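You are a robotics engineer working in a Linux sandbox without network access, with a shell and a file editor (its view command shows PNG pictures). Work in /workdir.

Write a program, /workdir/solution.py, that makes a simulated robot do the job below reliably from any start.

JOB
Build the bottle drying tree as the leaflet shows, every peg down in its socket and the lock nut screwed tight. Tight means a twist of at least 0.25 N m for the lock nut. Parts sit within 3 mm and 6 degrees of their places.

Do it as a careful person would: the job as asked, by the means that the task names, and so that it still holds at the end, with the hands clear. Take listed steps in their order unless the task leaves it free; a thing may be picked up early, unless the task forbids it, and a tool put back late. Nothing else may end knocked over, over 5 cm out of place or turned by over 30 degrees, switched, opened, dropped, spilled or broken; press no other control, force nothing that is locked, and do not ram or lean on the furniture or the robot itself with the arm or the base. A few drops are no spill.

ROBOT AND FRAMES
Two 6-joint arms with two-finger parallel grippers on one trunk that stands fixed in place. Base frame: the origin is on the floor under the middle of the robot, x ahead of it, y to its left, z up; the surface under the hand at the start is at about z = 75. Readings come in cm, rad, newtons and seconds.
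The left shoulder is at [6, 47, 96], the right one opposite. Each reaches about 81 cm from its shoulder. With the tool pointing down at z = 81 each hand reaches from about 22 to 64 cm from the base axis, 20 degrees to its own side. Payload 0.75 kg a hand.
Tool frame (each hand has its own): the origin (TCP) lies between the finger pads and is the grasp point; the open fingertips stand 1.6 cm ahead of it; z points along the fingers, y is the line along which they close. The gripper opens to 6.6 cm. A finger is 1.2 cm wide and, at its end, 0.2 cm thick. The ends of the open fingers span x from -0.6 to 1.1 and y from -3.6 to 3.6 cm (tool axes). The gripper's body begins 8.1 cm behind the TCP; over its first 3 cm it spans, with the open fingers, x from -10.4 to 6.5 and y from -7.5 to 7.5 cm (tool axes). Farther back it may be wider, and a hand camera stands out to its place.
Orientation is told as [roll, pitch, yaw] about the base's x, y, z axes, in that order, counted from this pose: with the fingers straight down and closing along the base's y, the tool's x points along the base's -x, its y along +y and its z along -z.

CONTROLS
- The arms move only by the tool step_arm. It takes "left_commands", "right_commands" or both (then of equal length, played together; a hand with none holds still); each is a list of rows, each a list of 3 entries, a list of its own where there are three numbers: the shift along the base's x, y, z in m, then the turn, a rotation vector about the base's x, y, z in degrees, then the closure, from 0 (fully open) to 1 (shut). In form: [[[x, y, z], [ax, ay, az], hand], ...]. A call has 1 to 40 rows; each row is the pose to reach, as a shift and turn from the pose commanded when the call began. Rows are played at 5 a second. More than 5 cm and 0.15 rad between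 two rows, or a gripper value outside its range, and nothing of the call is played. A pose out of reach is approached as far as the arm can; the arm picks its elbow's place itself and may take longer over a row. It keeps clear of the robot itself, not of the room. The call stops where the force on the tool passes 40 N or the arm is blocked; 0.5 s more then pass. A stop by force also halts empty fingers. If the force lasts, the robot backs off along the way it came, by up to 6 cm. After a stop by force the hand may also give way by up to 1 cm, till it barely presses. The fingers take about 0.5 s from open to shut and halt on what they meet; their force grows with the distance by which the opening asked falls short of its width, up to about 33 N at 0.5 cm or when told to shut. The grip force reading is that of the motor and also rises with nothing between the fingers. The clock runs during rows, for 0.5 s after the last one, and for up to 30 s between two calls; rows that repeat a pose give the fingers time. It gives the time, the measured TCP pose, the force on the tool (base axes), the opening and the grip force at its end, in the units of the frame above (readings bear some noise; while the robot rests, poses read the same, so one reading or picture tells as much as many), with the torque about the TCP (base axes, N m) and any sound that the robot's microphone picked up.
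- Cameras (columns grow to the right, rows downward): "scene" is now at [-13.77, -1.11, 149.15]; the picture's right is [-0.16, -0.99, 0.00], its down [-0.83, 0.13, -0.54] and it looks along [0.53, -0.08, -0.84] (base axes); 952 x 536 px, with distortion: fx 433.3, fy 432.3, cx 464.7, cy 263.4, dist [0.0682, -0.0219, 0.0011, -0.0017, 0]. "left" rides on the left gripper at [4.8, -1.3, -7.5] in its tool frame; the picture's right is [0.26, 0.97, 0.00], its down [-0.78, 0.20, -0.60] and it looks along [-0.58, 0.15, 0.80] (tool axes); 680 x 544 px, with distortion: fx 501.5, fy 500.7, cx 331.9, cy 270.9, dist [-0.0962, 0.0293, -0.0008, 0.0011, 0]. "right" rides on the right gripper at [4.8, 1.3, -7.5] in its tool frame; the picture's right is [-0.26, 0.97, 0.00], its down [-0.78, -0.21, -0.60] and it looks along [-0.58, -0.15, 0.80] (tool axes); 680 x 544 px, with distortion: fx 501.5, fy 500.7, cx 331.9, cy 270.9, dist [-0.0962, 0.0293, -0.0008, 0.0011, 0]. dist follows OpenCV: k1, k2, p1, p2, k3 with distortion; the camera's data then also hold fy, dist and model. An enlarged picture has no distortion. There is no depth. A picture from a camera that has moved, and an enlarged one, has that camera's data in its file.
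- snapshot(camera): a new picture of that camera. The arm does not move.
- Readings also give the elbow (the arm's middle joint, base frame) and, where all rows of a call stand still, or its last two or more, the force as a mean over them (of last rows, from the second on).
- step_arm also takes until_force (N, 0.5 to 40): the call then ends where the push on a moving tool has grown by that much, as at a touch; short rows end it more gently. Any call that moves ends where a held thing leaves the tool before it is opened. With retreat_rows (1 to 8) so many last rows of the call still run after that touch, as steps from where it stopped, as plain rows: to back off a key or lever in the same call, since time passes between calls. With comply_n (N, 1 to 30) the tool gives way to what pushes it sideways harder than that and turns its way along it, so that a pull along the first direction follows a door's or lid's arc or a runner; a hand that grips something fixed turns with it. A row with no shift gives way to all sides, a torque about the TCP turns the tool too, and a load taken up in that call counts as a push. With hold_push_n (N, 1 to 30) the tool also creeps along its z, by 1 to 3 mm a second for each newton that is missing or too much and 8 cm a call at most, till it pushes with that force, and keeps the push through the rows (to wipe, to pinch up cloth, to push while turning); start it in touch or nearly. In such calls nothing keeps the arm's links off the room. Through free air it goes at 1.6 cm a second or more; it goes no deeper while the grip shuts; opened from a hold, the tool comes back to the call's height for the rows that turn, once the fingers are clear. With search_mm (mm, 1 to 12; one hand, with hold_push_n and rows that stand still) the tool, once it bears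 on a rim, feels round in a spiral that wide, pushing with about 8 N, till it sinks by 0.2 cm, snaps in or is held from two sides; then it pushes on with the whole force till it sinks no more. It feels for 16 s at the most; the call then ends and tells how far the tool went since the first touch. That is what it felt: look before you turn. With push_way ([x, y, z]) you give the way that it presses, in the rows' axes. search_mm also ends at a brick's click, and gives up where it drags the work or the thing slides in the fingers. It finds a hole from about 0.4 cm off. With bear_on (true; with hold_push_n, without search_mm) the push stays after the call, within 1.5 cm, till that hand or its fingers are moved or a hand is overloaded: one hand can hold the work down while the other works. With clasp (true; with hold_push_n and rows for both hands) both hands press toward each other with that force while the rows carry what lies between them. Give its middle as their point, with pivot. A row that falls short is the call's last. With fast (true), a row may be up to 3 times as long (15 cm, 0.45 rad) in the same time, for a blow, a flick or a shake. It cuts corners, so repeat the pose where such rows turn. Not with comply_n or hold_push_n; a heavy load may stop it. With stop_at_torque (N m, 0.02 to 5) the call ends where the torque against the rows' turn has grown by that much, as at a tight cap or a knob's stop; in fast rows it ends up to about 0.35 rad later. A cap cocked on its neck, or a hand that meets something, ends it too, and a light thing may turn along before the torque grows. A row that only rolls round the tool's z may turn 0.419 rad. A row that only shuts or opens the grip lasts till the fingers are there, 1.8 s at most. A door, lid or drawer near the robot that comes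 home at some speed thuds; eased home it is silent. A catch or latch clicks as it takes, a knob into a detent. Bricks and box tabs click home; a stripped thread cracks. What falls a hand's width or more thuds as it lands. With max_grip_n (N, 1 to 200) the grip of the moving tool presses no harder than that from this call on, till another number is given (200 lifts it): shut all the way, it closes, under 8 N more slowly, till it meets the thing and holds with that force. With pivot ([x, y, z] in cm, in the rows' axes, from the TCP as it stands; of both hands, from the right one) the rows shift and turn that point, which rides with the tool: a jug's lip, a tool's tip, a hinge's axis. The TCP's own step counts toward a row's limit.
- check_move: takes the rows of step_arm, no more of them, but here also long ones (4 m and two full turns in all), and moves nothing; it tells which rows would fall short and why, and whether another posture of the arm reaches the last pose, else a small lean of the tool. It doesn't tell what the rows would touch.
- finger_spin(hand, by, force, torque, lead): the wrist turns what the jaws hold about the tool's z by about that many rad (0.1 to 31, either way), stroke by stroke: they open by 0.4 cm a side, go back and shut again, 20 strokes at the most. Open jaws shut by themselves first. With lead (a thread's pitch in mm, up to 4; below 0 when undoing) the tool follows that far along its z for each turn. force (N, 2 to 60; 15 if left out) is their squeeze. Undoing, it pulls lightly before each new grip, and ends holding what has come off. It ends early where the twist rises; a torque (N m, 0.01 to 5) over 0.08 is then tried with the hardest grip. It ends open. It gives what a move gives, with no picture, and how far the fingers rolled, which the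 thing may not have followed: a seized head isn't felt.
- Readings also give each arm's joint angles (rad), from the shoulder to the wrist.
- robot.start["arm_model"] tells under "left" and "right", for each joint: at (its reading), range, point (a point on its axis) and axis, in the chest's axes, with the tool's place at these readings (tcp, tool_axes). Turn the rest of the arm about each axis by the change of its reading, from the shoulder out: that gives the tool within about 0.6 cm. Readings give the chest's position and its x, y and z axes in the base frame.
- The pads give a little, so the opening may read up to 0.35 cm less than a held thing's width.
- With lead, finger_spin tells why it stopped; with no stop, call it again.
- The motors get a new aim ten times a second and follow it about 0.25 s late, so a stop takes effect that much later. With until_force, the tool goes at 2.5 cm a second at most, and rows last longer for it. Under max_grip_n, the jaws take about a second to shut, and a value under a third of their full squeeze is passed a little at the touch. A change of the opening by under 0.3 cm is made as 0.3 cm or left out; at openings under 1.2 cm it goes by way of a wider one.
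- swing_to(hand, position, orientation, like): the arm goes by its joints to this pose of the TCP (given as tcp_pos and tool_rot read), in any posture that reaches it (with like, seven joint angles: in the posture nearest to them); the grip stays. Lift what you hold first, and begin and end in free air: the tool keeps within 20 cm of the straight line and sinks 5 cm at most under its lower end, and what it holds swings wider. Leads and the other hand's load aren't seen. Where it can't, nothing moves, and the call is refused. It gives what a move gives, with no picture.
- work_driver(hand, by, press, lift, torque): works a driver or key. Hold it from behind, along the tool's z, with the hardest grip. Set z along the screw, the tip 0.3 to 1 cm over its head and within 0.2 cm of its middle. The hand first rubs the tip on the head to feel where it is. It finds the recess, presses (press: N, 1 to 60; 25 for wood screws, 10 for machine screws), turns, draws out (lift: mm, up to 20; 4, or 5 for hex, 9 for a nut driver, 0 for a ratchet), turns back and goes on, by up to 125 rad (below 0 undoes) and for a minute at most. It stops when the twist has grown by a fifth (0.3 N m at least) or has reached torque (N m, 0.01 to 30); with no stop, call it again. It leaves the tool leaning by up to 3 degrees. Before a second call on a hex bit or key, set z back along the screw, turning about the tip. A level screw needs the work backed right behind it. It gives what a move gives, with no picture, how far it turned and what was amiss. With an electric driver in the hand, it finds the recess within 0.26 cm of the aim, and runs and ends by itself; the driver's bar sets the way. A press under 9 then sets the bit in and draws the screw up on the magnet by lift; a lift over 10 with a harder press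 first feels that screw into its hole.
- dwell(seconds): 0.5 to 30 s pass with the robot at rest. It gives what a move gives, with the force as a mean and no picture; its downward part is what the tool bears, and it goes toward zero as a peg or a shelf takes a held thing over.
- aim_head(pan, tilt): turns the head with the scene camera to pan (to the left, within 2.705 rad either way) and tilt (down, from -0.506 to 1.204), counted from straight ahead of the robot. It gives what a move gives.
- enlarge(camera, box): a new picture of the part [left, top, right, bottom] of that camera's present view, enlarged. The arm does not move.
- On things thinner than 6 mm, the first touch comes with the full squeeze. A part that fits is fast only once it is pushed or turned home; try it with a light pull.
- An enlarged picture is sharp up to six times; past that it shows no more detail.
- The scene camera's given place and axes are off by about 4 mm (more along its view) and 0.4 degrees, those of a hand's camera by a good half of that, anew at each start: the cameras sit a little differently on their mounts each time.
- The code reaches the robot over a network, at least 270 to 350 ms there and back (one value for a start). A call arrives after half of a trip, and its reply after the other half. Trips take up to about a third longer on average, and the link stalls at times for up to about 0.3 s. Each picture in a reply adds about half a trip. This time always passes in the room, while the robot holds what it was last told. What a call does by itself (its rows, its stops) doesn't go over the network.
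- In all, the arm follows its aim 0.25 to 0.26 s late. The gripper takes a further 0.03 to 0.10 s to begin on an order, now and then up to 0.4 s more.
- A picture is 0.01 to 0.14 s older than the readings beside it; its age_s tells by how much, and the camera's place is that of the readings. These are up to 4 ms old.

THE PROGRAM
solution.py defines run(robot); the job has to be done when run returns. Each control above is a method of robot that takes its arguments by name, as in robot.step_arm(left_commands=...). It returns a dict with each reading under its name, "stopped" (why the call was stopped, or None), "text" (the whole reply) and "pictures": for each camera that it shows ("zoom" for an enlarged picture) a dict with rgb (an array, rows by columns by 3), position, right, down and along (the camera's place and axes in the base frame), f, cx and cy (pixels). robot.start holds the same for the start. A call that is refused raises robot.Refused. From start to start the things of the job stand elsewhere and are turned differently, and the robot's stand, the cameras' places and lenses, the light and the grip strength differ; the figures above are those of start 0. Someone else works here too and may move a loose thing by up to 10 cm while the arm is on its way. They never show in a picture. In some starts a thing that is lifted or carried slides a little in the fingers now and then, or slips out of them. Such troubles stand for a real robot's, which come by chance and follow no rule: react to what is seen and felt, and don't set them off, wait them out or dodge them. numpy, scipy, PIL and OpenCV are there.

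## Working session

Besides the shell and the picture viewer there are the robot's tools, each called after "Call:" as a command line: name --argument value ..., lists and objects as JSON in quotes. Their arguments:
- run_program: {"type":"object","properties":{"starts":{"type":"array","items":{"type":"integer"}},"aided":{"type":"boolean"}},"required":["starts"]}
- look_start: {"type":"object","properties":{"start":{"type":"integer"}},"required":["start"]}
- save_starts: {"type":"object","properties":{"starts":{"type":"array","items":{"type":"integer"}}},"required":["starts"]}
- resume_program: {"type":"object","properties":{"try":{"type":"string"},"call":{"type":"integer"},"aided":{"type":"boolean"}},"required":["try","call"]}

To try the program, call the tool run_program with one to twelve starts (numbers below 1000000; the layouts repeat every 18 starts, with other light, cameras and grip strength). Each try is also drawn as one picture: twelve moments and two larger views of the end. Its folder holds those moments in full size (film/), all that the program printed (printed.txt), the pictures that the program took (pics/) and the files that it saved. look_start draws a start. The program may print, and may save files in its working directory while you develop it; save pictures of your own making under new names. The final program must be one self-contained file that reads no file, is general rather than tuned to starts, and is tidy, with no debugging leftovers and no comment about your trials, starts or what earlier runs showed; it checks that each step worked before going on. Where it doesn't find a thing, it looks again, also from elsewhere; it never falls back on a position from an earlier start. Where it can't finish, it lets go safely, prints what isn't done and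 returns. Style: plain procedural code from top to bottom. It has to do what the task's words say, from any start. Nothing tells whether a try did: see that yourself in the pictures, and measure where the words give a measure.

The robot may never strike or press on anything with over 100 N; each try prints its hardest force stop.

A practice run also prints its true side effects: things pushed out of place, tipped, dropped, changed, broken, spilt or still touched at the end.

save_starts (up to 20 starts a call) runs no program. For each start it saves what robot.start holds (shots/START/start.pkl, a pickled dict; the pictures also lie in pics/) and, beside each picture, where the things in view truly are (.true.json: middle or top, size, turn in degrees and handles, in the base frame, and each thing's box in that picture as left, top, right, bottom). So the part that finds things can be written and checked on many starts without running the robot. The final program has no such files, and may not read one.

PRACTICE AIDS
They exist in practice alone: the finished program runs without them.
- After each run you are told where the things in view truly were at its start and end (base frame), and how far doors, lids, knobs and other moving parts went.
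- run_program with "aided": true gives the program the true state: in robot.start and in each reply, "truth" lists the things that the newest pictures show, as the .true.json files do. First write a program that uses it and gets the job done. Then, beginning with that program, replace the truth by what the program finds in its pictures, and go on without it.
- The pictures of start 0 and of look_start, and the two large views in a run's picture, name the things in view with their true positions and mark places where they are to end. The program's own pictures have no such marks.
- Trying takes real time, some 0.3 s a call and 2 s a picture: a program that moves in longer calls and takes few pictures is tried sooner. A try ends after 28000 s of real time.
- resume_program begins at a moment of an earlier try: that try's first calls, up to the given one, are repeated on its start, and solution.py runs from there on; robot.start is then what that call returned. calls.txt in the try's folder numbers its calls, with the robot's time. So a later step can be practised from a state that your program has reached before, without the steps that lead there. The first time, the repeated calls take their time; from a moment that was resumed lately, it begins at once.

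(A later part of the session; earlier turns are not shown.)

Call:
run_program --starts '[54,55,56,57,58,59,60,61,62,63,64,65]'

```text
start 54: the program ran to its end; ended at 526 s after 227 calls; force stops 0; side effects: none; picture: runs/029_start54/film.png
truly, at the start (base frame, cm): spacer ring middle [36.2, -35.2, 77.2], turned -85.0 degrees; peg hub middle [52.6, -30.1, 78.5], turned -17.0 degrees; long peg middle [49.0, 24.2, 81.9], turned -90.0 degrees; long peg middle [49.0, 19.8, 81.9], turned -90.0 degrees; long peg middle [49.0, 15.4, 81.9], turned -90.0 degrees; long peg middle [49.0, 11.0, 81.9], turned -90.0 degrees; spacer ring middle [28.9, -36.9, 77.2], turned -143.0 degrees; peg hub middle [50.6, -50.6, 77.7], turned -110.0 degrees; long peg middle [54.5, 24.2, 81.9], turned -90.0 degrees; long peg middle [54.5, 19.8, 81.9], turned -90.0 degrees; long peg middle [54.5, 15.4, 81.9], turned -90.0 degrees; long peg middle [54.5, 11.0, 81.9], turned -90.0 degrees; spacer ring middle [62.6, -36.7, 77.2], turned -103.0 degrees; peg hub middle [34.1, -50.7, 77.7], turned 116.0 degrees; short peg middle [39.5, 24.2, 80.2], turned -90.0 degrees; short peg middle [39.5, 19.8, 80.2], turned -90.0 degrees
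truly, at the end (base frame, cm): spacer ring middle [36.2, -35.2, 77.2], turned -85.0 degrees; peg hub middle [52.6, -30.1, 78.5], turned -17.0 degrees; long peg middle [52.2, -5.2, 85.7], turned 154.0 degrees; long peg middle [49.0, 19.8, 81.9], turned -90.0 degrees; long peg middle [49.0, 15.4, 81.9], turned -90.0 degrees; long peg middle [49.0, 11.0, 81.9], turned -90.0 degrees; spacer ring middle [28.9, -36.9, 77.2], turned -143.0 degrees; peg hub middle [50.6, -50.6, 77.7], turned -110.0 degrees; long peg middle [54.5, 24.2, 81.9], turned -90.0 degrees; long peg middle [54.5, 19.8, 81.9], turned -90.0 degrees; long peg middle [54.5, 15.4, 81.9], turned -90.0 degrees; long peg middle [54.5, 11.0, 81.9], turned -90.0 degrees; spacer ring middle [47.3, -8.8, 79.2], turned 126.0 degrees; peg hub middle [47.3, -8.8, 82.5], turned 126.0 degrees; short peg middle [44.3, -4.7, 84.4], turned -118.0 degrees; short peg middle [42.3, 12.6, 76.8], turned -6.0 degrees
Step 3: the long peg has slipped out of the fingers.
Step 4: the short peg has slipped out of the fingers.
The tree is built and its lock nut is tight.

start 55: the program ran to its end; ended at 507 s after 219 calls; force stops 0; side effects: none; picture: runs/029_start55/film.png
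truly, at the start (base frame, cm): spacer ring middle [31.1, -12.2, 77.2], turned -19.0 degrees; peg hub middle [54.0, -24.8, 78.5], turned -90.0 degrees; long peg middle [49.0, 29.2, 81.9], turned -90.0 degrees; long peg middle [49.0, 24.8, 81.9], turned -90.0 degrees; long peg middle [49.0, 20.4, 81.9], turned -90.0 degrees; long peg middle [49.0, 16.0, 81.9], turned -90.0 degrees; spacer ring middle [45.5, -25.6, 77.2], turned -110.0 degrees; peg hub middle [52.8, -40.6, 78.5], turned -134.0 degrees; long peg middle [54.5, 29.2, 81.9], turned -90.0 degrees; long peg middle [54.5, 24.8, 81.9], turned -90.0 degrees; long peg middle [54.5, 20.4, 81.9], turned -90.0 degrees; long peg middle [54.5, 16.0, 81.9], turned -90.0 degrees; spacer ring middle [30.2, -31.5, 77.2], turned 123.0 degrees; peg hub middle [36.7, -42.2, 78.5], turned 93.0 degrees; short peg middle [39.5, 29.2, 80.2], turned -90.0 degrees; short peg middle [39.5, 24.8, 80.2], turned -90.0 degrees
truly, at the end (base frame, cm): spacer ring middle [31.1, -12.2, 77.2], turned -19.0 degrees; peg hub middle [47.0, -9.7, 82.5], turned -152.0 degrees; long peg middle [46.8, 22.7, 78.8], turned 107.0 degrees; long peg middle [52.4, -6.9, 85.7], turned 131.0 degrees; long peg middle [49.0, 20.5, 81.9], turned -88.0 degrees; long peg middle [49.0, 16.0, 81.9], turned -90.0 degrees; spacer ring middle [47.0, -9.7, 79.2], turned -152.0 degrees; peg hub middle [52.8, -40.6, 78.5], turned -134.0 degrees; long peg middle [54.5, 29.2, 81.9], turned -90.0 degrees; long peg middle [54.5, 24.8, 81.9], turned -90.0 degrees; long peg middle [54.5, 20.4, 81.9], turned -90.0 degrees; long peg middle [54.5, 16.0, 81.9], turned -90.0 degrees; spacer ring middle [30.2, -31.5, 77.2], turned 123.0 degrees; peg hub middle [36.7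, -42.2, 78.5], turned 93.0 degrees; short peg middle [39.5, 29.2, 80.2], turned -90.0 degrees; short peg middle [39.5, 24.8, 80.2], turned -90.0 degrees
Step 3: the long peg has slipped out of the fingers.
Step 4: the short peg has slipped out of the fingers.
The tree is built and its lock nut is tight.

start 56: the program ran to its end; ended at 636 s after 262 calls; force stops 0; side effects: none; picture: runs/029_start56/film.png
truly, at the start (base frame, cm): spacer ring middle [52.2, -29.7, 77.2], turned 97.0 degrees; peg hub middle [71.0, -41.2, 78.5], turned -6.0 degrees; long peg middle [59.0, 29.2, 81.9], turned -90.0 degrees; long peg middle [59.0, 24.8, 81.9], turned -90.0 degrees; long peg middle [59.0, 20.4, 81.9], turned -90.0 degrees; long peg middle [59.0, 16.0, 81.9], turned -90.0 degrees; spacer ring middle [59.5, -21.8, 77.2], turned 98.0 degrees; peg hub middle [58.0, -46.8, 77.3], turned -5.0 degrees; long peg middle [64.5, 29.2, 81.9], turned -90.0 degrees; long peg middle [64.5, 24.8, 81.9], turned -90.0 degrees; long peg middle [64.5, 20.4, 81.9], turned -90.0 degrees; long peg middle [64.5, 16.0, 81.9], turned -90.0 degrees; spacer ring middle [60.6, -33.1, 77.2], turned -1.0 degrees; peg hub middle [43.5, -42.2, 78.5], turned 48.0 degrees; short peg middle [49.5, 29.2, 80.2], turned -90.0 degrees; short peg middle [49.5, 24.8, 80.2], turned -90.0 degrees
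truly, at the end (base frame, cm): spacer ring middle [53.5, -6.5, 79.2], turned 61.0 degrees; peg hub middle [71.0, -41.2, 78.5], turned -6.0 degrees; long peg middle [64.5, 10.8, 76.8], turned -102.0 degrees; long peg middle [56.6, -1.1, 85.7], turned 19.0 degrees; long peg middle [59.0, 20.4, 81.9], turned -90.0 degrees; long peg middle [59.0, 16.0, 81.9], turned -90.0 degrees; spacer ring middle [59.5, -21.8, 77.2], turned 98.0 degrees; peg hub middle [58.0, -46.8, 77.3], turned -5.0 degrees; long peg middle [64.5, 29.2, 81.9], turned -90.0 degrees; long peg middle [64.5, 24.8, 81.9], turned -90.0 degrees; long peg middle [64.5, 20.4, 81.9], turned -90.0 degrees; long peg middle [64.5, 16.0, 81.9], turned -90.0 degrees; spacer ring middle [60.6, -33.1, 77.2], turned -1.0 degrees; peg hub middle [53.5, -6.5, 82.5], turned -120.0 degrees; short peg middle [49.1, -3.9, 84.4], turned -117.0 degrees; short peg middle [49.5, 24.8, 80.2], turned -90.0 degrees
Step 3: the long peg has slipped out of the fingers.
Step 4: the short peg has slipped out of the fingers.
The tree is built and its lock nut is tight.

start 57: the program ran to its end; ended at 742 s after 291 calls; force stops 0; side effects: bt knob on the floor; picture: runs/029_start57/film.png
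truly, at the start (base frame, cm): spacer ring middle [41.0, -33.5, 77.2], turned 178.0 degrees; peg hub middle [54.0, -34.8, 78.5], turned -90.0 degrees; long peg middle [49.0, 19.2, 81.9], turned -90.0 degrees; long peg middle [49.0, 14.8, 81.9], turned -90.0 degrees; long peg middle [49.0, 10.4, 81.9], turned -90.0 degrees; long peg middle [49.0, 6.0, 81.9], turned -90.0 degrees; spacer ring middle [29.9, -32.8, 77.2], turned -101.0 degrees; peg hub middle [61.6, -49.4, 78.5], turned 75.0 degrees; long peg middle [54.5, 19.2, 81.9], turned -90.0 degrees; long peg middle [54.5, 14.8, 81.9], turned -90.0 degrees; long peg middle [54.5, 10.4, 81.9], turned -90.0 degrees; long peg middle [54.5, 6.0, 81.9], turned -90.0 degrees; spacer ring middle [31.5, -25.7, 77.2], turned 111.0 degrees; peg hub middle [36.9, -46.7, 78.5], turned -112.0 degrees; short peg middle [39.5, 19.2, 80.2], turned -90.0 degrees; short peg middle [39.5, 14.8, 80.2], turned -90.0 degrees
truly, at the end (base frame, cm): spacer ring middle [41.0, -33.5, 77.2], turned 178.0 degrees; peg hub middle [46.2, -9.8, 82.5], turned -127.0 degrees; long peg middle [49.9, -4.9, 85.7], turned 171.0 degrees; long peg middle [35.1, 7.1, 76.8], turned -146.0 degrees; long peg middle [49.0, 10.4, 81.9], turned -90.0 degrees; long peg middle [49.0, 6.0, 81.9], turned -90.0 degrees; spacer ring middle [29.9, -32.8, 77.2], turned -101.0 degrees; peg hub middle [61.6, -49.4, 78.5], turned 75.0 degrees; long peg middle [54.5, 19.2, 81.9], turned -90.0 degrees; long peg middle [54.5, 14.8, 81.9], turned -90.0 degrees; long peg middle [54.5, 10.4, 81.9], turned -90.0 degrees; long peg middle [54.5, 6.0, 81.9], turned -90.0 degrees; spacer ring middle [46.2, -9.8, 79.2], turned 54.0 degrees; peg hub middle [36.9, -46.7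, 78.5], turned -112.0 degrees; short peg middle [45.1, 13.1, 78.2], turned -95.0 degrees; short peg middle [42.2, -6.8, 84.4], turned 90.0 degrees
Step 3: the long peg has slipped out of the fingers.
Step 4: the short peg has slipped out of the fingers.
The tree is built and its lock nut is tight.

start 58: the program ran to its end; ended at 543 s after 228 calls; force stops 0; side effects: none; picture: runs/029_start58/film.png
truly, at the start (base frame, cm): spacer ring middle [52.1, -42.7, 77.2], turned -14.0 degrees; peg hub middle [54.0, -24.8, 78.5], turned -90.0 degrees; long peg middle [49.0, 29.2, 81.9], turned -90.0 degrees; long peg middle [49.0, 24.8, 81.9], turned -90.0 degrees; long peg middle [49.0, 20.4, 81.9], turned -90.0 degrees; long peg middle [49.0, 16.0, 81.9], turned -90.0 degrees; spacer ring middle [28.6, -32.1, 77.2], turned 63.0 degrees; peg hub middle [41.2, -31.5, 78.5], turned 174.0 degrees; long peg middle [54.5, 29.2, 81.9], turned -90.0 degrees; long peg middle [54.5, 24.8, 81.9], turned -90.0 degrees; long peg middle [54.5, 20.4, 81.9], turned -90.0 degrees; long peg middle [54.5, 16.0, 81.9], turned -90.0 degrees; spacer ring middle [45.6, -41.5, 77.2], turned 40.0 degrees; peg hub middle [35.0, -43.0, 78.5], turned -16.0 degrees; short peg middle [39.5, 29.2, 80.2], turned -90.0 degrees; short peg middle [39.5, 24.8, 80.2], turned -90.0 degrees
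truly, at the end (base frame, cm): spacer ring middle [38.4, -22.2, 77.2], turned 26.0 degrees; peg hub middle [46.6, -8.7, 82.5], turned -115.0 degrees; long peg middle [36.5, 5.6, 76.8], turned -131.0 degrees; long peg middle [49.2, -3.1, 85.7], turned -177.0 degrees; long peg middle [49.0, 20.4, 81.9], turned -90.0 degrees; long peg middle [49.0, 16.0, 81.9], turned -90.0 degrees; spacer ring middle [28.6, -32.1, 77.2], turned 63.0 degrees; peg hub middle [41.2, -31.5, 78.5], turned 174.0 degrees; long peg middle [54.5, 29.2, 81.9], turned -90.0 degrees; long peg middle [54.5, 24.8, 81.9], turned -90.0 degrees; long peg middle [54.5, 20.4, 81.9], turned -90.0 degrees; long peg middle [54.5, 16.0, 81.9], turned -90.0 degrees; spacer ring middle [46.6, -8.7, 79.2], turned -114.0 degrees; peg hub middle [35.0, -43.0, 78.5], turned -16.0 degrees; short peg middle [39.5, 29.2, 80.2], turned -90.0 degrees; short peg middle [39.5, 24.8, 80.2], turned -90.0 degrees
Step 1: the spacer ring has slipped out of the fingers.
Step 3: the long peg has slipped out of the fingers.
The tree is built and its lock nut is tight.

start 59: the program ran to its end; ended at 702 s after 281 calls; force stops 0; side effects: none; picture: runs/029_start59/film.png
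truly, at the start (base frame, cm): spacer ring middle [29.6, -38.3, 77.2], turned 30.0 degrees; peg hub middle [52.5, -30.4, 78.5], turned -24.0 degrees; long peg middle [49.0, 29.2, 81.9], turned -90.0 degrees; long peg middle [49.0, 24.8, 81.9], turned -90.0 degrees; long peg middle [49.0, 20.4, 81.9], turned -90.0 degrees; long peg middle [49.0, 16.0, 81.9], turned -90.0 degrees; spacer ring middle [29.0, -31.5, 77.2], turned -105.0 degrees; peg hub middle [49.2, -45.8, 77.8], turned 170.0 degrees; long peg middle [54.5, 29.2, 81.9], turned -90.0 degrees; long peg middle [54.5, 24.8, 81.9], turned -90.0 degrees; long peg middle [54.5, 20.4, 81.9], turned -90.0 degrees; long peg middle [54.5, 16.0, 81.9], turned -90.0 degrees; spacer ring middle [29.6, -21.0, 77.2], turned 46.0 degrees; peg hub middle [39.0, -35.8, 78.5], turned -90.0 degrees; short peg middle [39.5, 29.2, 80.2], turned -90.0 degrees; short peg middle [39.5, 24.8, 80.2], turned -90.0 degrees
truly, at the end (base frame, cm): spacer ring middle [29.6, -38.3, 77.2], turned 30.0 degrees; peg hub middle [52.5, -30.4, 78.5], turned -24.0 degrees; long peg middle [39.6, 21.8, 79.0], turned 103.0 degrees; long peg middle [48.7, -0.7, 85.7], turned 173.0 degrees; long peg middle [49.0, 20.4, 81.9], turned -90.0 degrees; long peg middle [49.0, 16.0, 81.9], turned -90.0 degrees; spacer ring middle [29.0, -31.5, 77.2], turned -105.0 degrees; peg hub middle [49.2, -45.8, 77.8], turned 171.0 degrees; long peg middle [54.5, 29.2, 81.9], turned -90.0 degrees; long peg middle [54.5, 24.8, 81.9], turned -90.0 degrees; long peg middle [54.5, 20.4, 81.9], turned -90.0 degrees; long peg middle [54.5, 16.0, 81.9], turned -90.0 degrees; spacer ring middle [45.1, -5.7, 79.2], turned 145.0 degrees; peg hub middle [45.2,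 -5.7, 82.5], turned -125.0 degrees; short peg middle [39.5, 29.2, 80.2], turned -90.0 degrees; short peg middle [39.5, 24.8, 80.2], turned -89.0 degrees
Step 2: the red hub has slipped out of the fingers.
Step 2: the red hub is not where it was.
Step 3: the long peg has slipped out of the fingers.
The tree is built and its lock nut is tight.

start 60: the program ran to its end; ended at 608 s after 237 calls; force stops 0; side effects: none; picture: runs/029_start60/film.png
truly, at the start (base frame, cm): spacer ring middle [51.2, -45.3, 76.6], turned 65.0 degrees; peg hub middle [64.0, -24.8, 78.5], turned -90.0 degrees; long peg middle [59.0, 29.2, 81.9], turned -90.0 degrees; long peg middle [59.0, 24.8, 81.9], turned -90.0 degrees; long peg middle [59.0, 20.4, 81.9], turned -90.0 degrees; long peg middle [59.0, 16.0, 81.9], turned -90.0 degrees; spacer ring middle [45.0, -23.8, 77.2], turned -90.0 degrees; peg hub middle [64.9, -39.1, 78.5], turned -36.0 degrees; long peg middle [64.5, 29.2, 81.9], turned -90.0 degrees; long peg middle [64.5, 24.8, 81.9], turned -90.0 degrees; long peg middle [64.5, 20.4, 81.9], turned -90.0 degrees; long peg middle [64.5, 16.0, 81.9], turned -90.0 degrees; spacer ring middle [40.3, -32.3, 77.2], turned 110.0 degrees; peg hub middle [49.0, -35.8, 78.5], turned -90.0 degrees; short peg middle [49.5, 29.2, 80.2], turned -90.0 degrees; short peg middle [49.5, 24.8, 80.2], turned -90.0 degrees
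truly, at the end (base frame, cm): spacer ring middle [51.2, -45.4, 76.6], turned 64.0 degrees; peg hub middle [64.0, -24.8, 78.5], turned -90.0 degrees; long peg middle [55.8, -1.3, 85.7], turned 27.0 degrees; long peg middle [59.0, 24.8, 81.9], turned -90.0 degrees; long peg middle [59.0, 20.4, 81.9], turned -90.0 degrees; long peg middle [59.0, 16.0, 81.9], turned -90.0 degrees; spacer ring middle [53.5, -7.0, 79.2], turned -114.0 degrees; peg hub middle [64.9, -39.1, 78.5], turned -36.0 degrees; long peg middle [64.5, 29.2, 81.9], turned -90.0 degrees; long peg middle [64.5, 24.8, 81.9], turned -90.0 degrees; long peg middle [64.5, 20.4, 81.9], turned -90.0 degrees; long peg middle [64.5, 16.0, 81.9], turned -90.0 degrees; spacer ring middle [40.3, -32.3, 77.2], turned 110.0 degrees; peg hub middle [53.5, -7.0, 82.5], turned -112.0 degrees; short peg middle [58.4, 10.5, 76.8], turned -118.0 degrees; short peg middle [48.8, -5.1, 84.4], turned 93.0 degrees
Step 2: the red hub is not where it was.
Step 3: the long peg has slipped out of the fingers.
Step 4: the short peg has slipped out of the fingers.
The tree is built and its lock nut is tight.

start 61: the program ran to its end; ended at 568 s after 231 calls; force stops 0; side effects: none; picture: runs/029_start61/film.png
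truly, at the start (base frame, cm): spacer ring middle [45.1, -26.6, 77.2], turned -50.0 degrees; peg hub middle [54.0, -24.8, 78.5], turned -90.0 degrees; long peg middle [49.0, 29.2, 81.9], turned -90.0 degrees; long peg middle [49.0, 24.8, 81.9], turned -90.0 degrees; long peg middle [49.0, 20.4, 81.9], turned -90.0 degrees; long peg middle [49.0, 16.0, 81.9], turned -90.0 degrees; spacer ring middle [30.6, -40.1, 77.2], turned -51.0 degrees; peg hub middle [58.8, -37.9, 78.5], turned 40.0 degrees; long peg middle [54.5, 29.2, 81.9], turned -90.0 degrees; long peg middle [54.5, 24.8, 81.9], turned -90.0 degrees; long peg middle [54.5, 20.4, 81.9], turned -90.0 degrees; long peg middle [54.5, 16.0, 81.9], turned -90.0 degrees; spacer ring middle [30.6, -20.8, 77.2], turned -166.0 degrees; peg hub middle [40.9, -37.6, 78.5], turned -95.0 degrees; short peg middle [39.5, 29.2, 80.2], turned -90.0 degrees; short peg middle [39.5, 24.8, 80.2], turned -90.0 degrees
truly, at the end (base frame, cm): spacer ring middle [46.0, -8.4, 79.2], turned -148.0 degrees; peg hub middle [54.0, -24.8, 78.5], turned -90.0 degrees; long peg middle [45.1, 25.5, 79.0], turned -119.0 degrees; long peg middle [51.2, -5.1, 85.7], turned 150.0 degrees; long peg middle [49.0, 20.4, 81.9], turned -90.0 degrees; long peg middle [49.0, 16.0, 81.9], turned -90.0 degrees; spacer ring middle [30.6, -40.1, 77.2], turned -51.0 degrees; peg hub middle [58.8, -37.9, 78.5], turned 40.0 degrees; long peg middle [54.5, 29.2, 81.9], turned -90.0 degrees; long peg middle [54.5, 24.8, 81.9], turned -90.0 degrees; long peg middle [54.5, 20.4, 81.9], turned -90.0 degrees; long peg middle [54.5, 16.0, 81.9], turned -90.0 degrees; spacer ring middle [30.6, -20.8, 77.2], turned -166.0 degrees; peg hub middle [46.0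, -8.4, 82.5], turned -147.0 degrees; short peg middle [39.6, 29.1, 80.2], turned -79.0 degrees; short peg middle [39.5, 24.8, 80.2], turned -90.0 degrees
Step 3: the long peg has slipped out of the fingers.
Step 4: the short peg has slipped out of the fingers.
The tree is built and its lock nut is tight.

start 62: the program ran to its end; ended at 566 s after 226 calls; force stops 0; side effects: none; picture: runs/029_start62/film.png
truly, at the start (base frame, cm): spacer ring middle [43.4, -45.8, 76.0], turned 6.0 degrees; peg hub middle [56.4, -26.1, 78.5], turned -174.0 degrees; long peg middle [54.0, 29.2, 81.9], turned -90.0 degrees; long peg middle [54.0, 24.8, 81.9], turned -90.0 degrees; long peg middle [54.0, 20.4, 81.9], turned -90.0 degrees; long peg middle [54.0, 16.0, 81.9], turned -90.0 degrees; spacer ring middle [45.2, -21.5, 77.2], turned 100.0 degrees; peg hub middle [56.6, -45.7, 77.7], turned -52.0 degrees; long peg middle [59.5, 29.2, 81.9], turned -90.0 degrees; long peg middle [59.5, 24.8, 81.9], turned -90.0 degrees; long peg middle [59.5, 20.4, 81.9], turned -90.0 degrees; long peg middle [59.5, 16.0, 81.9], turned -90.0 degrees; spacer ring middle [34.8, -14.5, 77.2], turned 23.0 degrees; peg hub middle [36.8, -33.0, 78.5], turned 4.0 degrees; short peg middle [44.5, 29.2, 80.2], turned -90.0 degrees; short peg middle [44.5, 24.8, 80.2], turned -90.0 degrees
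truly, at the end (base frame, cm): spacer ring middle [50.7, -7.0, 79.2], turned -135.0 degrees; peg hub middle [56.4, -26.1, 78.5], turned -174.0 degrees; long peg middle [50.2, 16.9, 76.8], turned 27.0 degrees; long peg middle [55.0, -2.7, 85.7], turned 163.0 degrees; long peg middle [54.0, 20.4, 81.9], turned -90.0 degrees; long peg middle [54.0, 16.0, 81.9], turned -90.0 degrees; spacer ring middle [45.2, -21.5, 77.2], turned 100.0 degrees; peg hub middle [56.6, -45.7, 77.7], turned -52.0 degrees; long peg middle [59.5, 29.2, 81.9], turned -90.0 degrees; long peg middle [59.5, 24.8, 81.9], turned -90.0 degrees; long peg middle [59.5, 20.4, 81.9], turned -90.0 degrees; long peg middle [59.5, 16.0, 81.9], turned -90.0 degrees; spacer ring middle [39.6, -18.3, 77.2], turned 28.0 degrees; peg hub middle [50.7, -7.0, 82.5], turned -45.0 degrees; short peg middle [47.1, -3.5, 84.4], turned -108.0 degrees; short peg middle [44.5, 24.8, 80.2], turned -86.0 degrees
Step 1: the spacer ring is not where it was.
Step 3: the long peg has slipped out of the fingers.
Step 4: the short peg has slipped out of the fingers.
The tree is built and its lock nut is tight.

start 63: the program ran to its end; ended at 525 s after 211 calls; force stops 0; side effects: none; picture: runs/029_start63/film.png
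truly, at the start (base frame, cm): spacer ring middle [44.3, -21.9, 77.2], turned -54.0 degrees; peg hub middle [54.0, -19.8, 78.5], turned -90.0 degrees; long peg middle [49.0, 34.2, 81.9], turned -90.0 degrees; long peg middle [49.0, 29.8, 81.9], turned -90.0 degrees; long peg middle [49.0, 25.4, 81.9], turned -90.0 degrees; long peg middle [49.0, 21.0, 81.9], turned -90.0 degrees; spacer ring middle [44.3, -31.9, 77.2], turned 25.0 degrees; peg hub middle [55.2, -35.1, 78.5], turned 6.0 degrees; long peg middle [54.5, 34.2, 81.9], turned -90.0 degrees; long peg middle [54.5, 29.8, 81.9], turned -90.0 degrees; long peg middle [54.5, 25.4, 81.9], turned -90.0 degrees; long peg middle [54.5, 21.0, 81.9], turned -90.0 degrees; spacer ring middle [30.6, -16.6, 77.2], turned 95.0 degrees; peg hub middle [32.1, -29.9, 78.5], turned 165.0 degrees; short peg middle [39.5, 34.2, 80.2], turned -90.0 degrees; short peg middle [39.5, 29.8, 80.2], turned -90.0 degrees
truly, at the end (base frame, cm): spacer ring middle [45.5, -4.4, 79.2], turned -148.0 degrees; peg hub middle [54.0, -19.8, 78.5], turned -90.0 degrees; long peg middle [36.5, 19.8, 76.8], turned -140.0 degrees; long peg middle [50.7, -1.1, 85.7], turned 150.0 degrees; long peg middle [49.0, 25.4, 81.9], turned -90.0 degrees; long peg middle [49.0, 21.0, 81.9], turned -90.0 degrees; spacer ring middle [44.3, -31.9, 77.2], turned 25.0 degrees; peg hub middle [55.2, -35.1, 78.5], turned 6.0 degrees; long peg middle [54.5, 34.2, 81.9], turned -90.0 degrees; long peg middle [54.5, 29.8, 81.9], turned -90.0 degrees; long peg middle [54.5, 25.4, 81.9], turned -90.0 degrees; long peg middle [54.5, 21.0, 81.9], turned -90.0 degrees; spacer ring middle [30.6, -16.6, 77.2], turned 95.0 degrees; peg hub middle [45.5, -4.4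, 82.5], turned -57.0 degrees; short peg middle [39.5, 34.2, 80.2], turned -90.0 degrees; short peg middle [42.7, -0.1, 84.4], turned -120.0 degrees
Step 3: the long peg has slipped out of the fingers.
Step 4: the short peg has slipped out of the fingers.
The tree is built and its lock nut is tight.

start 64: the program ran to its end; ended at 557 s after 227 calls; force stops 0; side effects: none; picture: runs/029_start64/film.png
truly, at the start (base frame, cm): spacer ring middle [56.5, -44.4, 76.7], turned -160.0 degrees; peg hub middle [54.0, -24.8, 78.5], turned -90.0 degrees; long peg middle [49.0, 29.2, 81.9], turned -90.0 degrees; long peg middle [49.0, 24.8, 81.9], turned -90.0 degrees; long peg middle [49.0, 20.4, 81.9], turned -90.0 degrees; long peg middle [49.0, 16.0, 81.9], turned -90.0 degrees; spacer ring middle [30.0, -16.2, 77.2], turned 40.0 degrees; peg hub middle [39.2, -28.7, 78.5], turned -11.0 degrees; long peg middle [54.5, 29.2, 81.9], turned -90.0 degrees; long peg middle [54.5, 24.8, 81.9], turned -90.0 degrees; long peg middle [54.5, 20.4, 81.9], turned -90.0 degrees; long peg middle [54.5, 16.0, 81.9], turned -90.0 degrees; spacer ring middle [30.0, -37.1, 77.2], turned -54.0 degrees; peg hub middle [42.0, -45.6, 77.7], turned -172.0 degrees; short peg middle [39.5, 29.2, 80.2], turned -90.0 degrees; short peg middle [39.5, 24.8, 80.2], turned -90.0 degrees
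truly, at the end (base frame, cm): spacer ring middle [42.4, -18.2, 77.2], turned 19.0 degrees; peg hub middle [54.0, -24.8, 78.5], turned -90.0 degrees; long peg middle [35.5, 5.5, 76.8], turned 109.0 degrees; long peg middle [53.4, -0.8, 85.7], turned 152.0 degrees; long peg middle [49.0, 20.4, 81.9], turned -90.0 degrees; long peg middle [49.0, 16.0, 81.9], turned -90.0 degrees; spacer ring middle [48.3, -4.3, 79.2], turned 124.0 degrees; peg hub middle [39.2, -28.7, 78.5], turned -11.0 degrees; long peg middle [54.5, 29.2, 81.9], turned -90.0 degrees; long peg middle [54.5, 24.8, 81.9], turned -90.0 degrees; long peg middle [54.5, 20.4, 81.9], turned -90.0 degrees; long peg middle [54.5, 16.0, 81.9], turned -90.0 degrees; spacer ring middle [30.0, -37.1, 77.2], turned -54.0 degrees; peg hub middle [48.3, -4.3, 82.5], turned 35.0 degrees; short peg middle [39.5, 29.2, 80.2], turned -90.0 degrees; short peg middle [39.5, 24.8, 80.2], turned -90.0 degrees
Step 1: the spacer ring has slipped out of the fingers.
Step 3: the long peg has slipped out of the fingers.
The tree is built and its lock nut is tight.

start 65: the program ran to its end; ended at 544 s after 223 calls; force stops 0; side effects: none; picture: runs/029_start65/film.png
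truly, at the start (base frame, cm): spacer ring middle [38.8, -29.7, 77.2], turned -82.0 degrees; peg hub middle [59.0, -24.8, 78.5], turned -90.0 degrees; long peg middle [54.0, 29.2, 81.9], turned -90.0 degrees; long peg middle [54.0, 24.8, 81.9], turned -90.0 degrees; long peg middle [54.0, 20.4, 81.9], turned -90.0 degrees; long peg middle [54.0, 16.0, 81.9], turned -90.0 degrees; spacer ring middle [42.0, -20.3, 77.2], turned -80.0 degrees; peg hub middle [66.6, -38.1, 78.5], turned 83.0 degrees; long peg middle [59.5, 29.2, 81.9], turned -90.0 degrees; long peg middle [59.5, 24.8, 81.9], turned -90.0 degrees; long peg middle [59.5, 20.4, 81.9], turned -90.0 degrees; long peg middle [59.5, 16.0, 81.9], turned -90.0 degrees; spacer ring middle [35.3, -17.2, 77.2], turned 28.0 degrees; peg hub middle [43.4, -42.2, 78.5], turned 28.0 degrees; short peg middle [44.5, 29.2, 80.2], turned -90.0 degrees; short peg middle [44.5, 24.8, 80.2], turned -90.0 degrees
truly, at the end (base frame, cm): spacer ring middle [38.8, -29.7, 77.2], turned -82.0 degrees; peg hub middle [59.0, -24.8, 78.5], turned -90.0 degrees; long peg middle [47.9, 24.8, 78.4], turned 42.0 degrees; long peg middle [54.1, -3.2, 85.7], turned 147.0 degrees; long peg middle [54.0, 20.4, 81.9], turned -90.0 degrees; long peg middle [54.0, 16.0, 81.9], turned -90.0 degrees; spacer ring middle [42.0, -20.3, 77.2], turned -80.0 degrees; peg hub middle [66.6, -38.1, 78.5], turned 83.0 degrees; long peg middle [59.5, 29.2, 81.9], turned -90.0 degrees; long peg middle [59.5, 24.8, 81.9], turned -90.0 degrees; long peg middle [59.5, 20.4, 81.9], turned -90.0 degrees; long peg middle [59.5, 16.0, 81.9], turned -90.0 degrees; spacer ring middle [48.8, -6.2, 79.2], turned -60.0 degrees; peg hub middle [48.8, -6.2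, 82.5], turned -150.0 degrees; short peg middle [44.7, 29.4, 80.2], turned -86.0 degrees; short peg middle [46.3, -1.8, 84.4], turned -124.0 degrees
Step 2: the red hub has slipped out of the fingers.
Step 3: the long peg has slipped out of the fingers.
The tree is built and its lock nut is tight.
```

```bash
cd /workdir; for s in 54 55 56 57 58 59 60 61 62 63 64 65; do echo "== $s"; grep -E "DROP|HUNT|PLAN_PEG|REPLY" runs/029_start$s/log.txt | sed -E 's/(base|leaflet|ring|red|green|rack) [0-9.]+ \[[^]]*\] ?//g' | cut -c1-190 | tail -n +2; done
```

```text
== 54
[  243   516] PLAN_PEG long [48.95 24.09 76.18] az -28 tilt 0 pads [ 0.   0.  10.3] cpu 0.3
[  261   544] DROP long [49.12 23.76 79.86]
[  289   592] HUNT missing [] | nut 0.79 [29.7 -5.2] long short cpu 2.1
[  298   602] PLAN_PEG long [49.06 23.97 76.21] az -28 tilt 0 pads [ 0.   0.  10.3] cpu 0.4
[  408   813] PLAN_PEG short [39.59 19.52 76.24] az -39 tilt 0 pads [0.  0.  6.8] cpu 0.2
[  424   838] DROP short [44.36  6.71 90.89]
[  424   841]   REPLY None ["left joints allow a turn about the tool's z of: [2.967, -2.967]", 'heard: thud']
[  446   899] HUNT missing [] | nut 0.79 [29.8 -5.3] long short short 0.77 [41.6  7.7] cpu 4.0
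[  461   906] PLAN_PEG short [39.6  23.9  76.26] az -35 tilt 0 pads [0.  0.  6.8] cpu 0.3
== 55
[  244   529] PLAN_PEG long [48.74 30.01 76.13] az -22 tilt 0 pads [ 0.   0.  10.3] cpu 0.3
[  262   563] DROP long [ 51.02  24.03 100.25]
[  262   566]   REPLY None ["left joints allow a turn about the tool's z of: [2.967, -2.967]", 'heard: thud']
[  287   633] HUNT missing [] | nut 0.83 [31.  12.5] long long 0.89 [ 61.6 -25.3] short cpu 4.5
[  302   641] PLAN_PEG long [48.56 25.71 76.12] az -27 tilt 0 pads [ 0.   0.  10.3] cpu 0.4
[  402   860] PLAN_PEG short [39.12 16.86 76.15] az -42 tilt 0 pads [0.  0.  6.8] cpu 0.2
[  418   887] DROP short [43.7  -0.35 84.4 ]
[  439   922] HUNT missing [] | nut 0.83 [30.9 12.5] long long 0.62 [ 61.5 -25.1] short short 0.93 [41.7  3.1] cpu 2.7
[  449   930] PLAN_PEG short [39.05 21.24 76.17] az -38 tilt 0 pads [0.  0.  6.8] cpu 0.3
== 56
[  246   546] PLAN_PEG long [59.25 29.12 76.15] az -19 tilt 5 pads [ 0.   0.  10.3] cpu 0.3
[  272   589] DROP long [ 58.83  12.59 102.95]
[  272   592]   REPLY None ["left joints allow a turn about the tool's z of: [1.745, -4.189]", 'heard: thud, thud']
[  401   784] HUNT missing ['long'] | nut 0.84 [39.6  1. ] long short cpu 7.3
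[  408   791] PLAN_PEG long [59.38 24.84 76.12] az -23 tilt 10 pads [ 0.   0.  10.3] cpu 0.2
[  519  1002] PLAN_PEG short [49.71 29.23 76.12] az -22 tilt 0 pads [0.  0.  6.8] cpu 0.2
[  536  1025] DROP short [49.8  29.29 79.59]
[  561  1065] HUNT missing [] | nut 0.83 [39.6  1.1] long long 0.70 [71.2  5.2] short cpu 2.7
[  571  1072] PLAN_PEG short [49.65 29.25 76.12] az -22 tilt 0 pads [0.  0.  6.8] cpu 0.2
== 57
[  275   583] PLAN_PEG long [48.88 14.98 76.08] az -37 tilt 0 pads [ 0.   0.  10.3] cpu 0.3
[  297   619] DROP long [45.53 -4.01 94.1 ]
[  297   623]   REPLY None ["left joints allow a turn about the tool's z of: [3.142, -2.793]", 'heard: thud, thud, thud']
[  298   625]   REPLY None ["left joints allow a turn about the tool's z of: [3.142, -2.793]", 'heard: thud']
[  406   806] HUNT missing [] | nut 0.55 [ 34.8 -29.3] long long 0.94 [38.   2.5] short cpu 11.9
[  413   813] PLAN_PEG long [48.8  19.46 76.1 ] az -33 tilt 0 pads [ 0.   0.  10.3] cpu 0.4
[  511  1023] PLAN_PEG short [39.09 19.42 76.14] az -40 tilt 0 pads [0.  0.  6.8] cpu 0.3
[  534  1055] DROP short [43.01 11.97 93.35]
[  534  1058]   REPLY None ["left joints allow a turn about the tool's z of: [2.443, -3.665]", 'heard: thud']
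[  667  1243] HUNT missing ['nut'] | long long 0.94 [38.1  2.7] short short 0.91 [48.4 13.8] cpu 15.4
[  674  1248] PLAN_PEG short [39.12 15.04 76.14] az -44 tilt 0 pads [0.  0.  6.8] cpu 0.4
== 58
[   98   185] DROP ring [ 38.54 -22.51  90.88]
[   98   187]   REPLY None ["right joints allow a turn about the tool's z of: [5.236, -0.698]", 'heard: thud']
[  123   232] HUNT missing [] | nut 0.86 [29.9 -9.8] long short cpu 3.3
[  314   636] PLAN_PEG long [49.3  28.74 76.08] az -23 tilt 0 pads [ 0.   0.  10.3] cpu 0.3
[  336   668] DROP long [44.15 -4.88 84.49]
[  358   736] HUNT missing [] | nut 0.84 [29.9 -9.8] long long 0.57 [60.8  3.6] short cpu 4.0
[  374   744] PLAN_PEG long [49.35 24.29 76.07] az -28 tilt 0 pads [ 0.   0.  10.3] cpu 0.5
[  488   973] PLAN_PEG short [39.82 19.92 76.05] az -39 tilt 0 pads [0.  0.  6.8] cpu 0.3
== 59
[  184   355] DROP red [ 43.15 -24.83  88.28]
[  184   358]   REPLY None ["right joints allow a turn about the tool's z of: [1.745, -4.363]", 'heard: thud']
[  208   400] HUNT missing [] | nut 0.80 [30.2  2.4] long short cpu 3.6
[  252   484] HUNT missing [] | nut 0.79 [30.2  2.4] long short cpu 2.1
[  360   724] PLAN_PEG long [49.11 28.99 76.03] az -23 tilt 0 pads [ 0.   0.  10.3] cpu 0.3
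[  378   753] DROP long [ 50.78  17.33 102.1 ]
[  378   758]   REPLY None ["left joints allow a turn about the tool's z of: [2.793, -3.142]", 'heard: thud']
[  500   932] HUNT missing ['long'] | nut 0.79 [30.1  2.5] long short cpu 6.7
[  507   939] PLAN_PEG long [48.93 24.72 75.98] az -27 tilt 0 pads [ 0.   0.  10.3] cpu 0.3
[  624  1218]   REPLY None ["right joints allow a turn about the tool's z of: [1.745, -4.189]", 'heard: thud']
[  647  1241] PLAN_PEG short [39.28 20.3  76.06] az -39 tilt 0 pads [0.  0.  6.8] cpu 0.3
== 60
[  176   363] HUNT missing [] | nut 0.81 [40.3  4.3] long short cpu 2.6
[  286   602] PLAN_PEG long [59.33 28.97 76.12] az -19 tilt 5 pads [ 0.   0.  10.3] cpu 0.3
[  301   628] DROP long [59.47 28.99 79.6 ]
[  336   681] HUNT missing [] | nut 0.81 [40.4  4.3] long short cpu 2.1
[  346   689] PLAN_PEG long [59.33 29.   76.11] az -19 tilt 5 pads [ 0.   0.  10.3] cpu 0.3
[  463   920] PLAN_PEG short [49.78 28.97 76.11] az -22 tilt 0 pads [0.  0.  6.8] cpu 0.2
[  486   953] DROP short [53.91 12.97 88.88]
[  486   958]   REPLY None ["left joints allow a turn about the tool's z of: [1.745, -4.189]", 'heard: thud']
[  520  1004] HUNT missing [] | nut 0.82 [40.4  4.3] long short short 0.90 [62.3  8.5] cpu 3.1
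[  530  1013] PLAN_PEG short [49.79 24.58 76.13] az -27 tilt 0 pads [0.  0.  6.8] cpu 0.3
== 61
[  270   575] PLAN_PEG long [49.18 29.23 76.19] az -22 tilt 0 pads [ 0.   0.  10.3] cpu 0.4
[  289   608] DROP long [ 51.36  21.63 101.33]
[  289   613]   REPLY None ["left joints allow a turn about the tool's z of: [2.967, -3.142]", 'heard: thud']
[  315   656] HUNT missing [] | nut 0.79 [29.6  3.3] long long 0.61 [ 61.1 -22. ] short cpu 2.9
[  325   665] PLAN_PEG long [49.23 24.84 76.17] az -27 tilt 0 pads [ 0.   0.  10.3] cpu 0.4
[  437   899] PLAN_PEG short [39.7  20.37 76.15] az -38 tilt 0 pads [0.  0.  6.8] cpu 0.2
[  457   931] DROP short [43.61 -0.12 89.54]
[  480   999] HUNT missing [] | nut 0.79 [29.7  3.3] long long 0.61 [ 61.2 -22. ] short short 0.90 [38.9  6.7] cpu 4.5
[  497  1005] PLAN_PEG short [39.7  15.98 76.15] az -43 tilt 0 pads [0.  0.  6.8] cpu 0.4
== 62
[  108   202] HUNT missing [] | nut 0.85 [37.9 16. ] long short cpu 2.4
[  291   616] PLAN_PEG long [53.14 29.45 76.25] az -20 tilt 0 pads [ 0.   0.  10.3] cpu 0.3
[  312   652] DROP long [54.45 11.48 93.84]
[  312   656]   REPLY None ["left joints allow a turn about the tool's z of: [3.316, -2.793]", 'heard: thud']
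[  334   700] HUNT missing [] | nut 0.85 [38. 16.] long long 0.97 [52.2 11.9] short cpu 3.4
[  346   710] PLAN_PEG long [53.18 25.04 76.26] az -25 tilt 0 pads [ 0.   0.  10.3] cpu 0.5
[  461   947] PLAN_PEG short [43.66 24.97 76.25] az -30 tilt 0 pads [0.  0.  6.8] cpu 0.2
[  477   973] DROP short [43.45 24.93 79.81]
[  501  1013] HUNT missing [] | nut 0.84 [38.1 16.1] long long 0.95 [52. 12.] short cpu 2.4
[  511  1022] PLAN_PEG short [43.65 29.37 76.24] az -25 tilt 0 pads [0.  0.  6.8] cpu 0.3
== 63
[  256   548] PLAN_PEG long [49.1  34.28 76.11] az -16 tilt 0 pads [ 0.   0.  10.3] cpu 0.3
[  276   584] DROP long [47.    7.21 91.96]
[  276   588]   REPLY None ["left joints allow a turn about the tool's z of: [2.793, -3.316]", 'heard: thud']
[  299   628] HUNT missing [] | nut 0.80 [29.1 16.1] long long 0.96 [39.9 15.2] short cpu 3.2
[  310   638] PLAN_PEG long [49.06 29.92 76.1 ] az -22 tilt 0 pads [ 0.   0.  10.3] cpu 0.4
[  415   858] PLAN_PEG short [39.72 21.14 76.06] az -37 tilt 0 pads [0.  0.  6.8] cpu 0.2
[  434   884] DROP short [40.6  17.48 80.97]
[  457   922] HUNT missing [] | nut 0.80 [29.1 16.1] long long 0.95 [40.3 15.5] short short 0.93 [33.7  9.1] cpu 2.5
[  467   931] PLAN_PEG short [39.65 29.94 76.07] az -27 tilt 0 pads [0.  0.  6.8] cpu 0.3
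== 64
[   99   178] DROP ring [ 38.89 -26.55  90.33]
[   99   182]   REPLY None ["right joints allow a turn about the tool's z of: [3.665, -2.269]", 'heard: thud']
[  128   230] HUNT missing [] | nut 0.85 [32.6 13.5] long short cpu 3.6
[  334   675] PLAN_PEG long [48.69 28.68 76.17] az -23 tilt 0 pads [ 0.   0.  10.3] cpu 0.4
[  360   717] DROP long [43.82  0.97 84.71]
[  380   751] HUNT missing [] | nut 0.87 [32.5 13.5] long long 0.95 [40.2  6.6] short cpu 3.0
[  391   762] PLAN_PEG long [48.61 24.34 76.12] az -28 tilt 0 pads [ 0.   0.  10.3] cpu 0.4
[  500   994] PLAN_PEG short [39.01 20.02 76.09] az -39 tilt 0 pads [0.  0.  6.8] cpu 0.2
== 65
[  183   370] DROP red [ 50.77 -31.74  86.48]
[  183   373]   REPLY None ["right joints allow a turn about the tool's z of: [4.363, -1.745]", 'heard: thud']
[  207   415] HUNT missing [] | nut 0.90 [36.  16.5] long short cpu 3.6
[  321   661] PLAN_PEG long [53.98 29.37 76.06] az -20 tilt 0 pads [ 0.   0.  10.3] cpu 0.4
[  340   683] DROP long [55.46 16.75 97.05]
[  340   685]   REPLY None ["left joints allow a turn about the tool's z of: [2.793, -3.142]", 'heard: thud, thud']
[  363   752] HUNT missing [] | nut 0.91 [36.  16.4] long long 0.65 [65.3  5.3] short cpu 4.1
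[  380   759] PLAN_PEG long [53.99 24.96 76.1 ] az -25 tilt 0 pads [ 0.   0.  10.3] cpu 0.4
[  486   984] PLAN_PEG short [44.27 25.   76.18] az -30 tilt 0 pads [0.  0.  6.8] cpu 0.2
```

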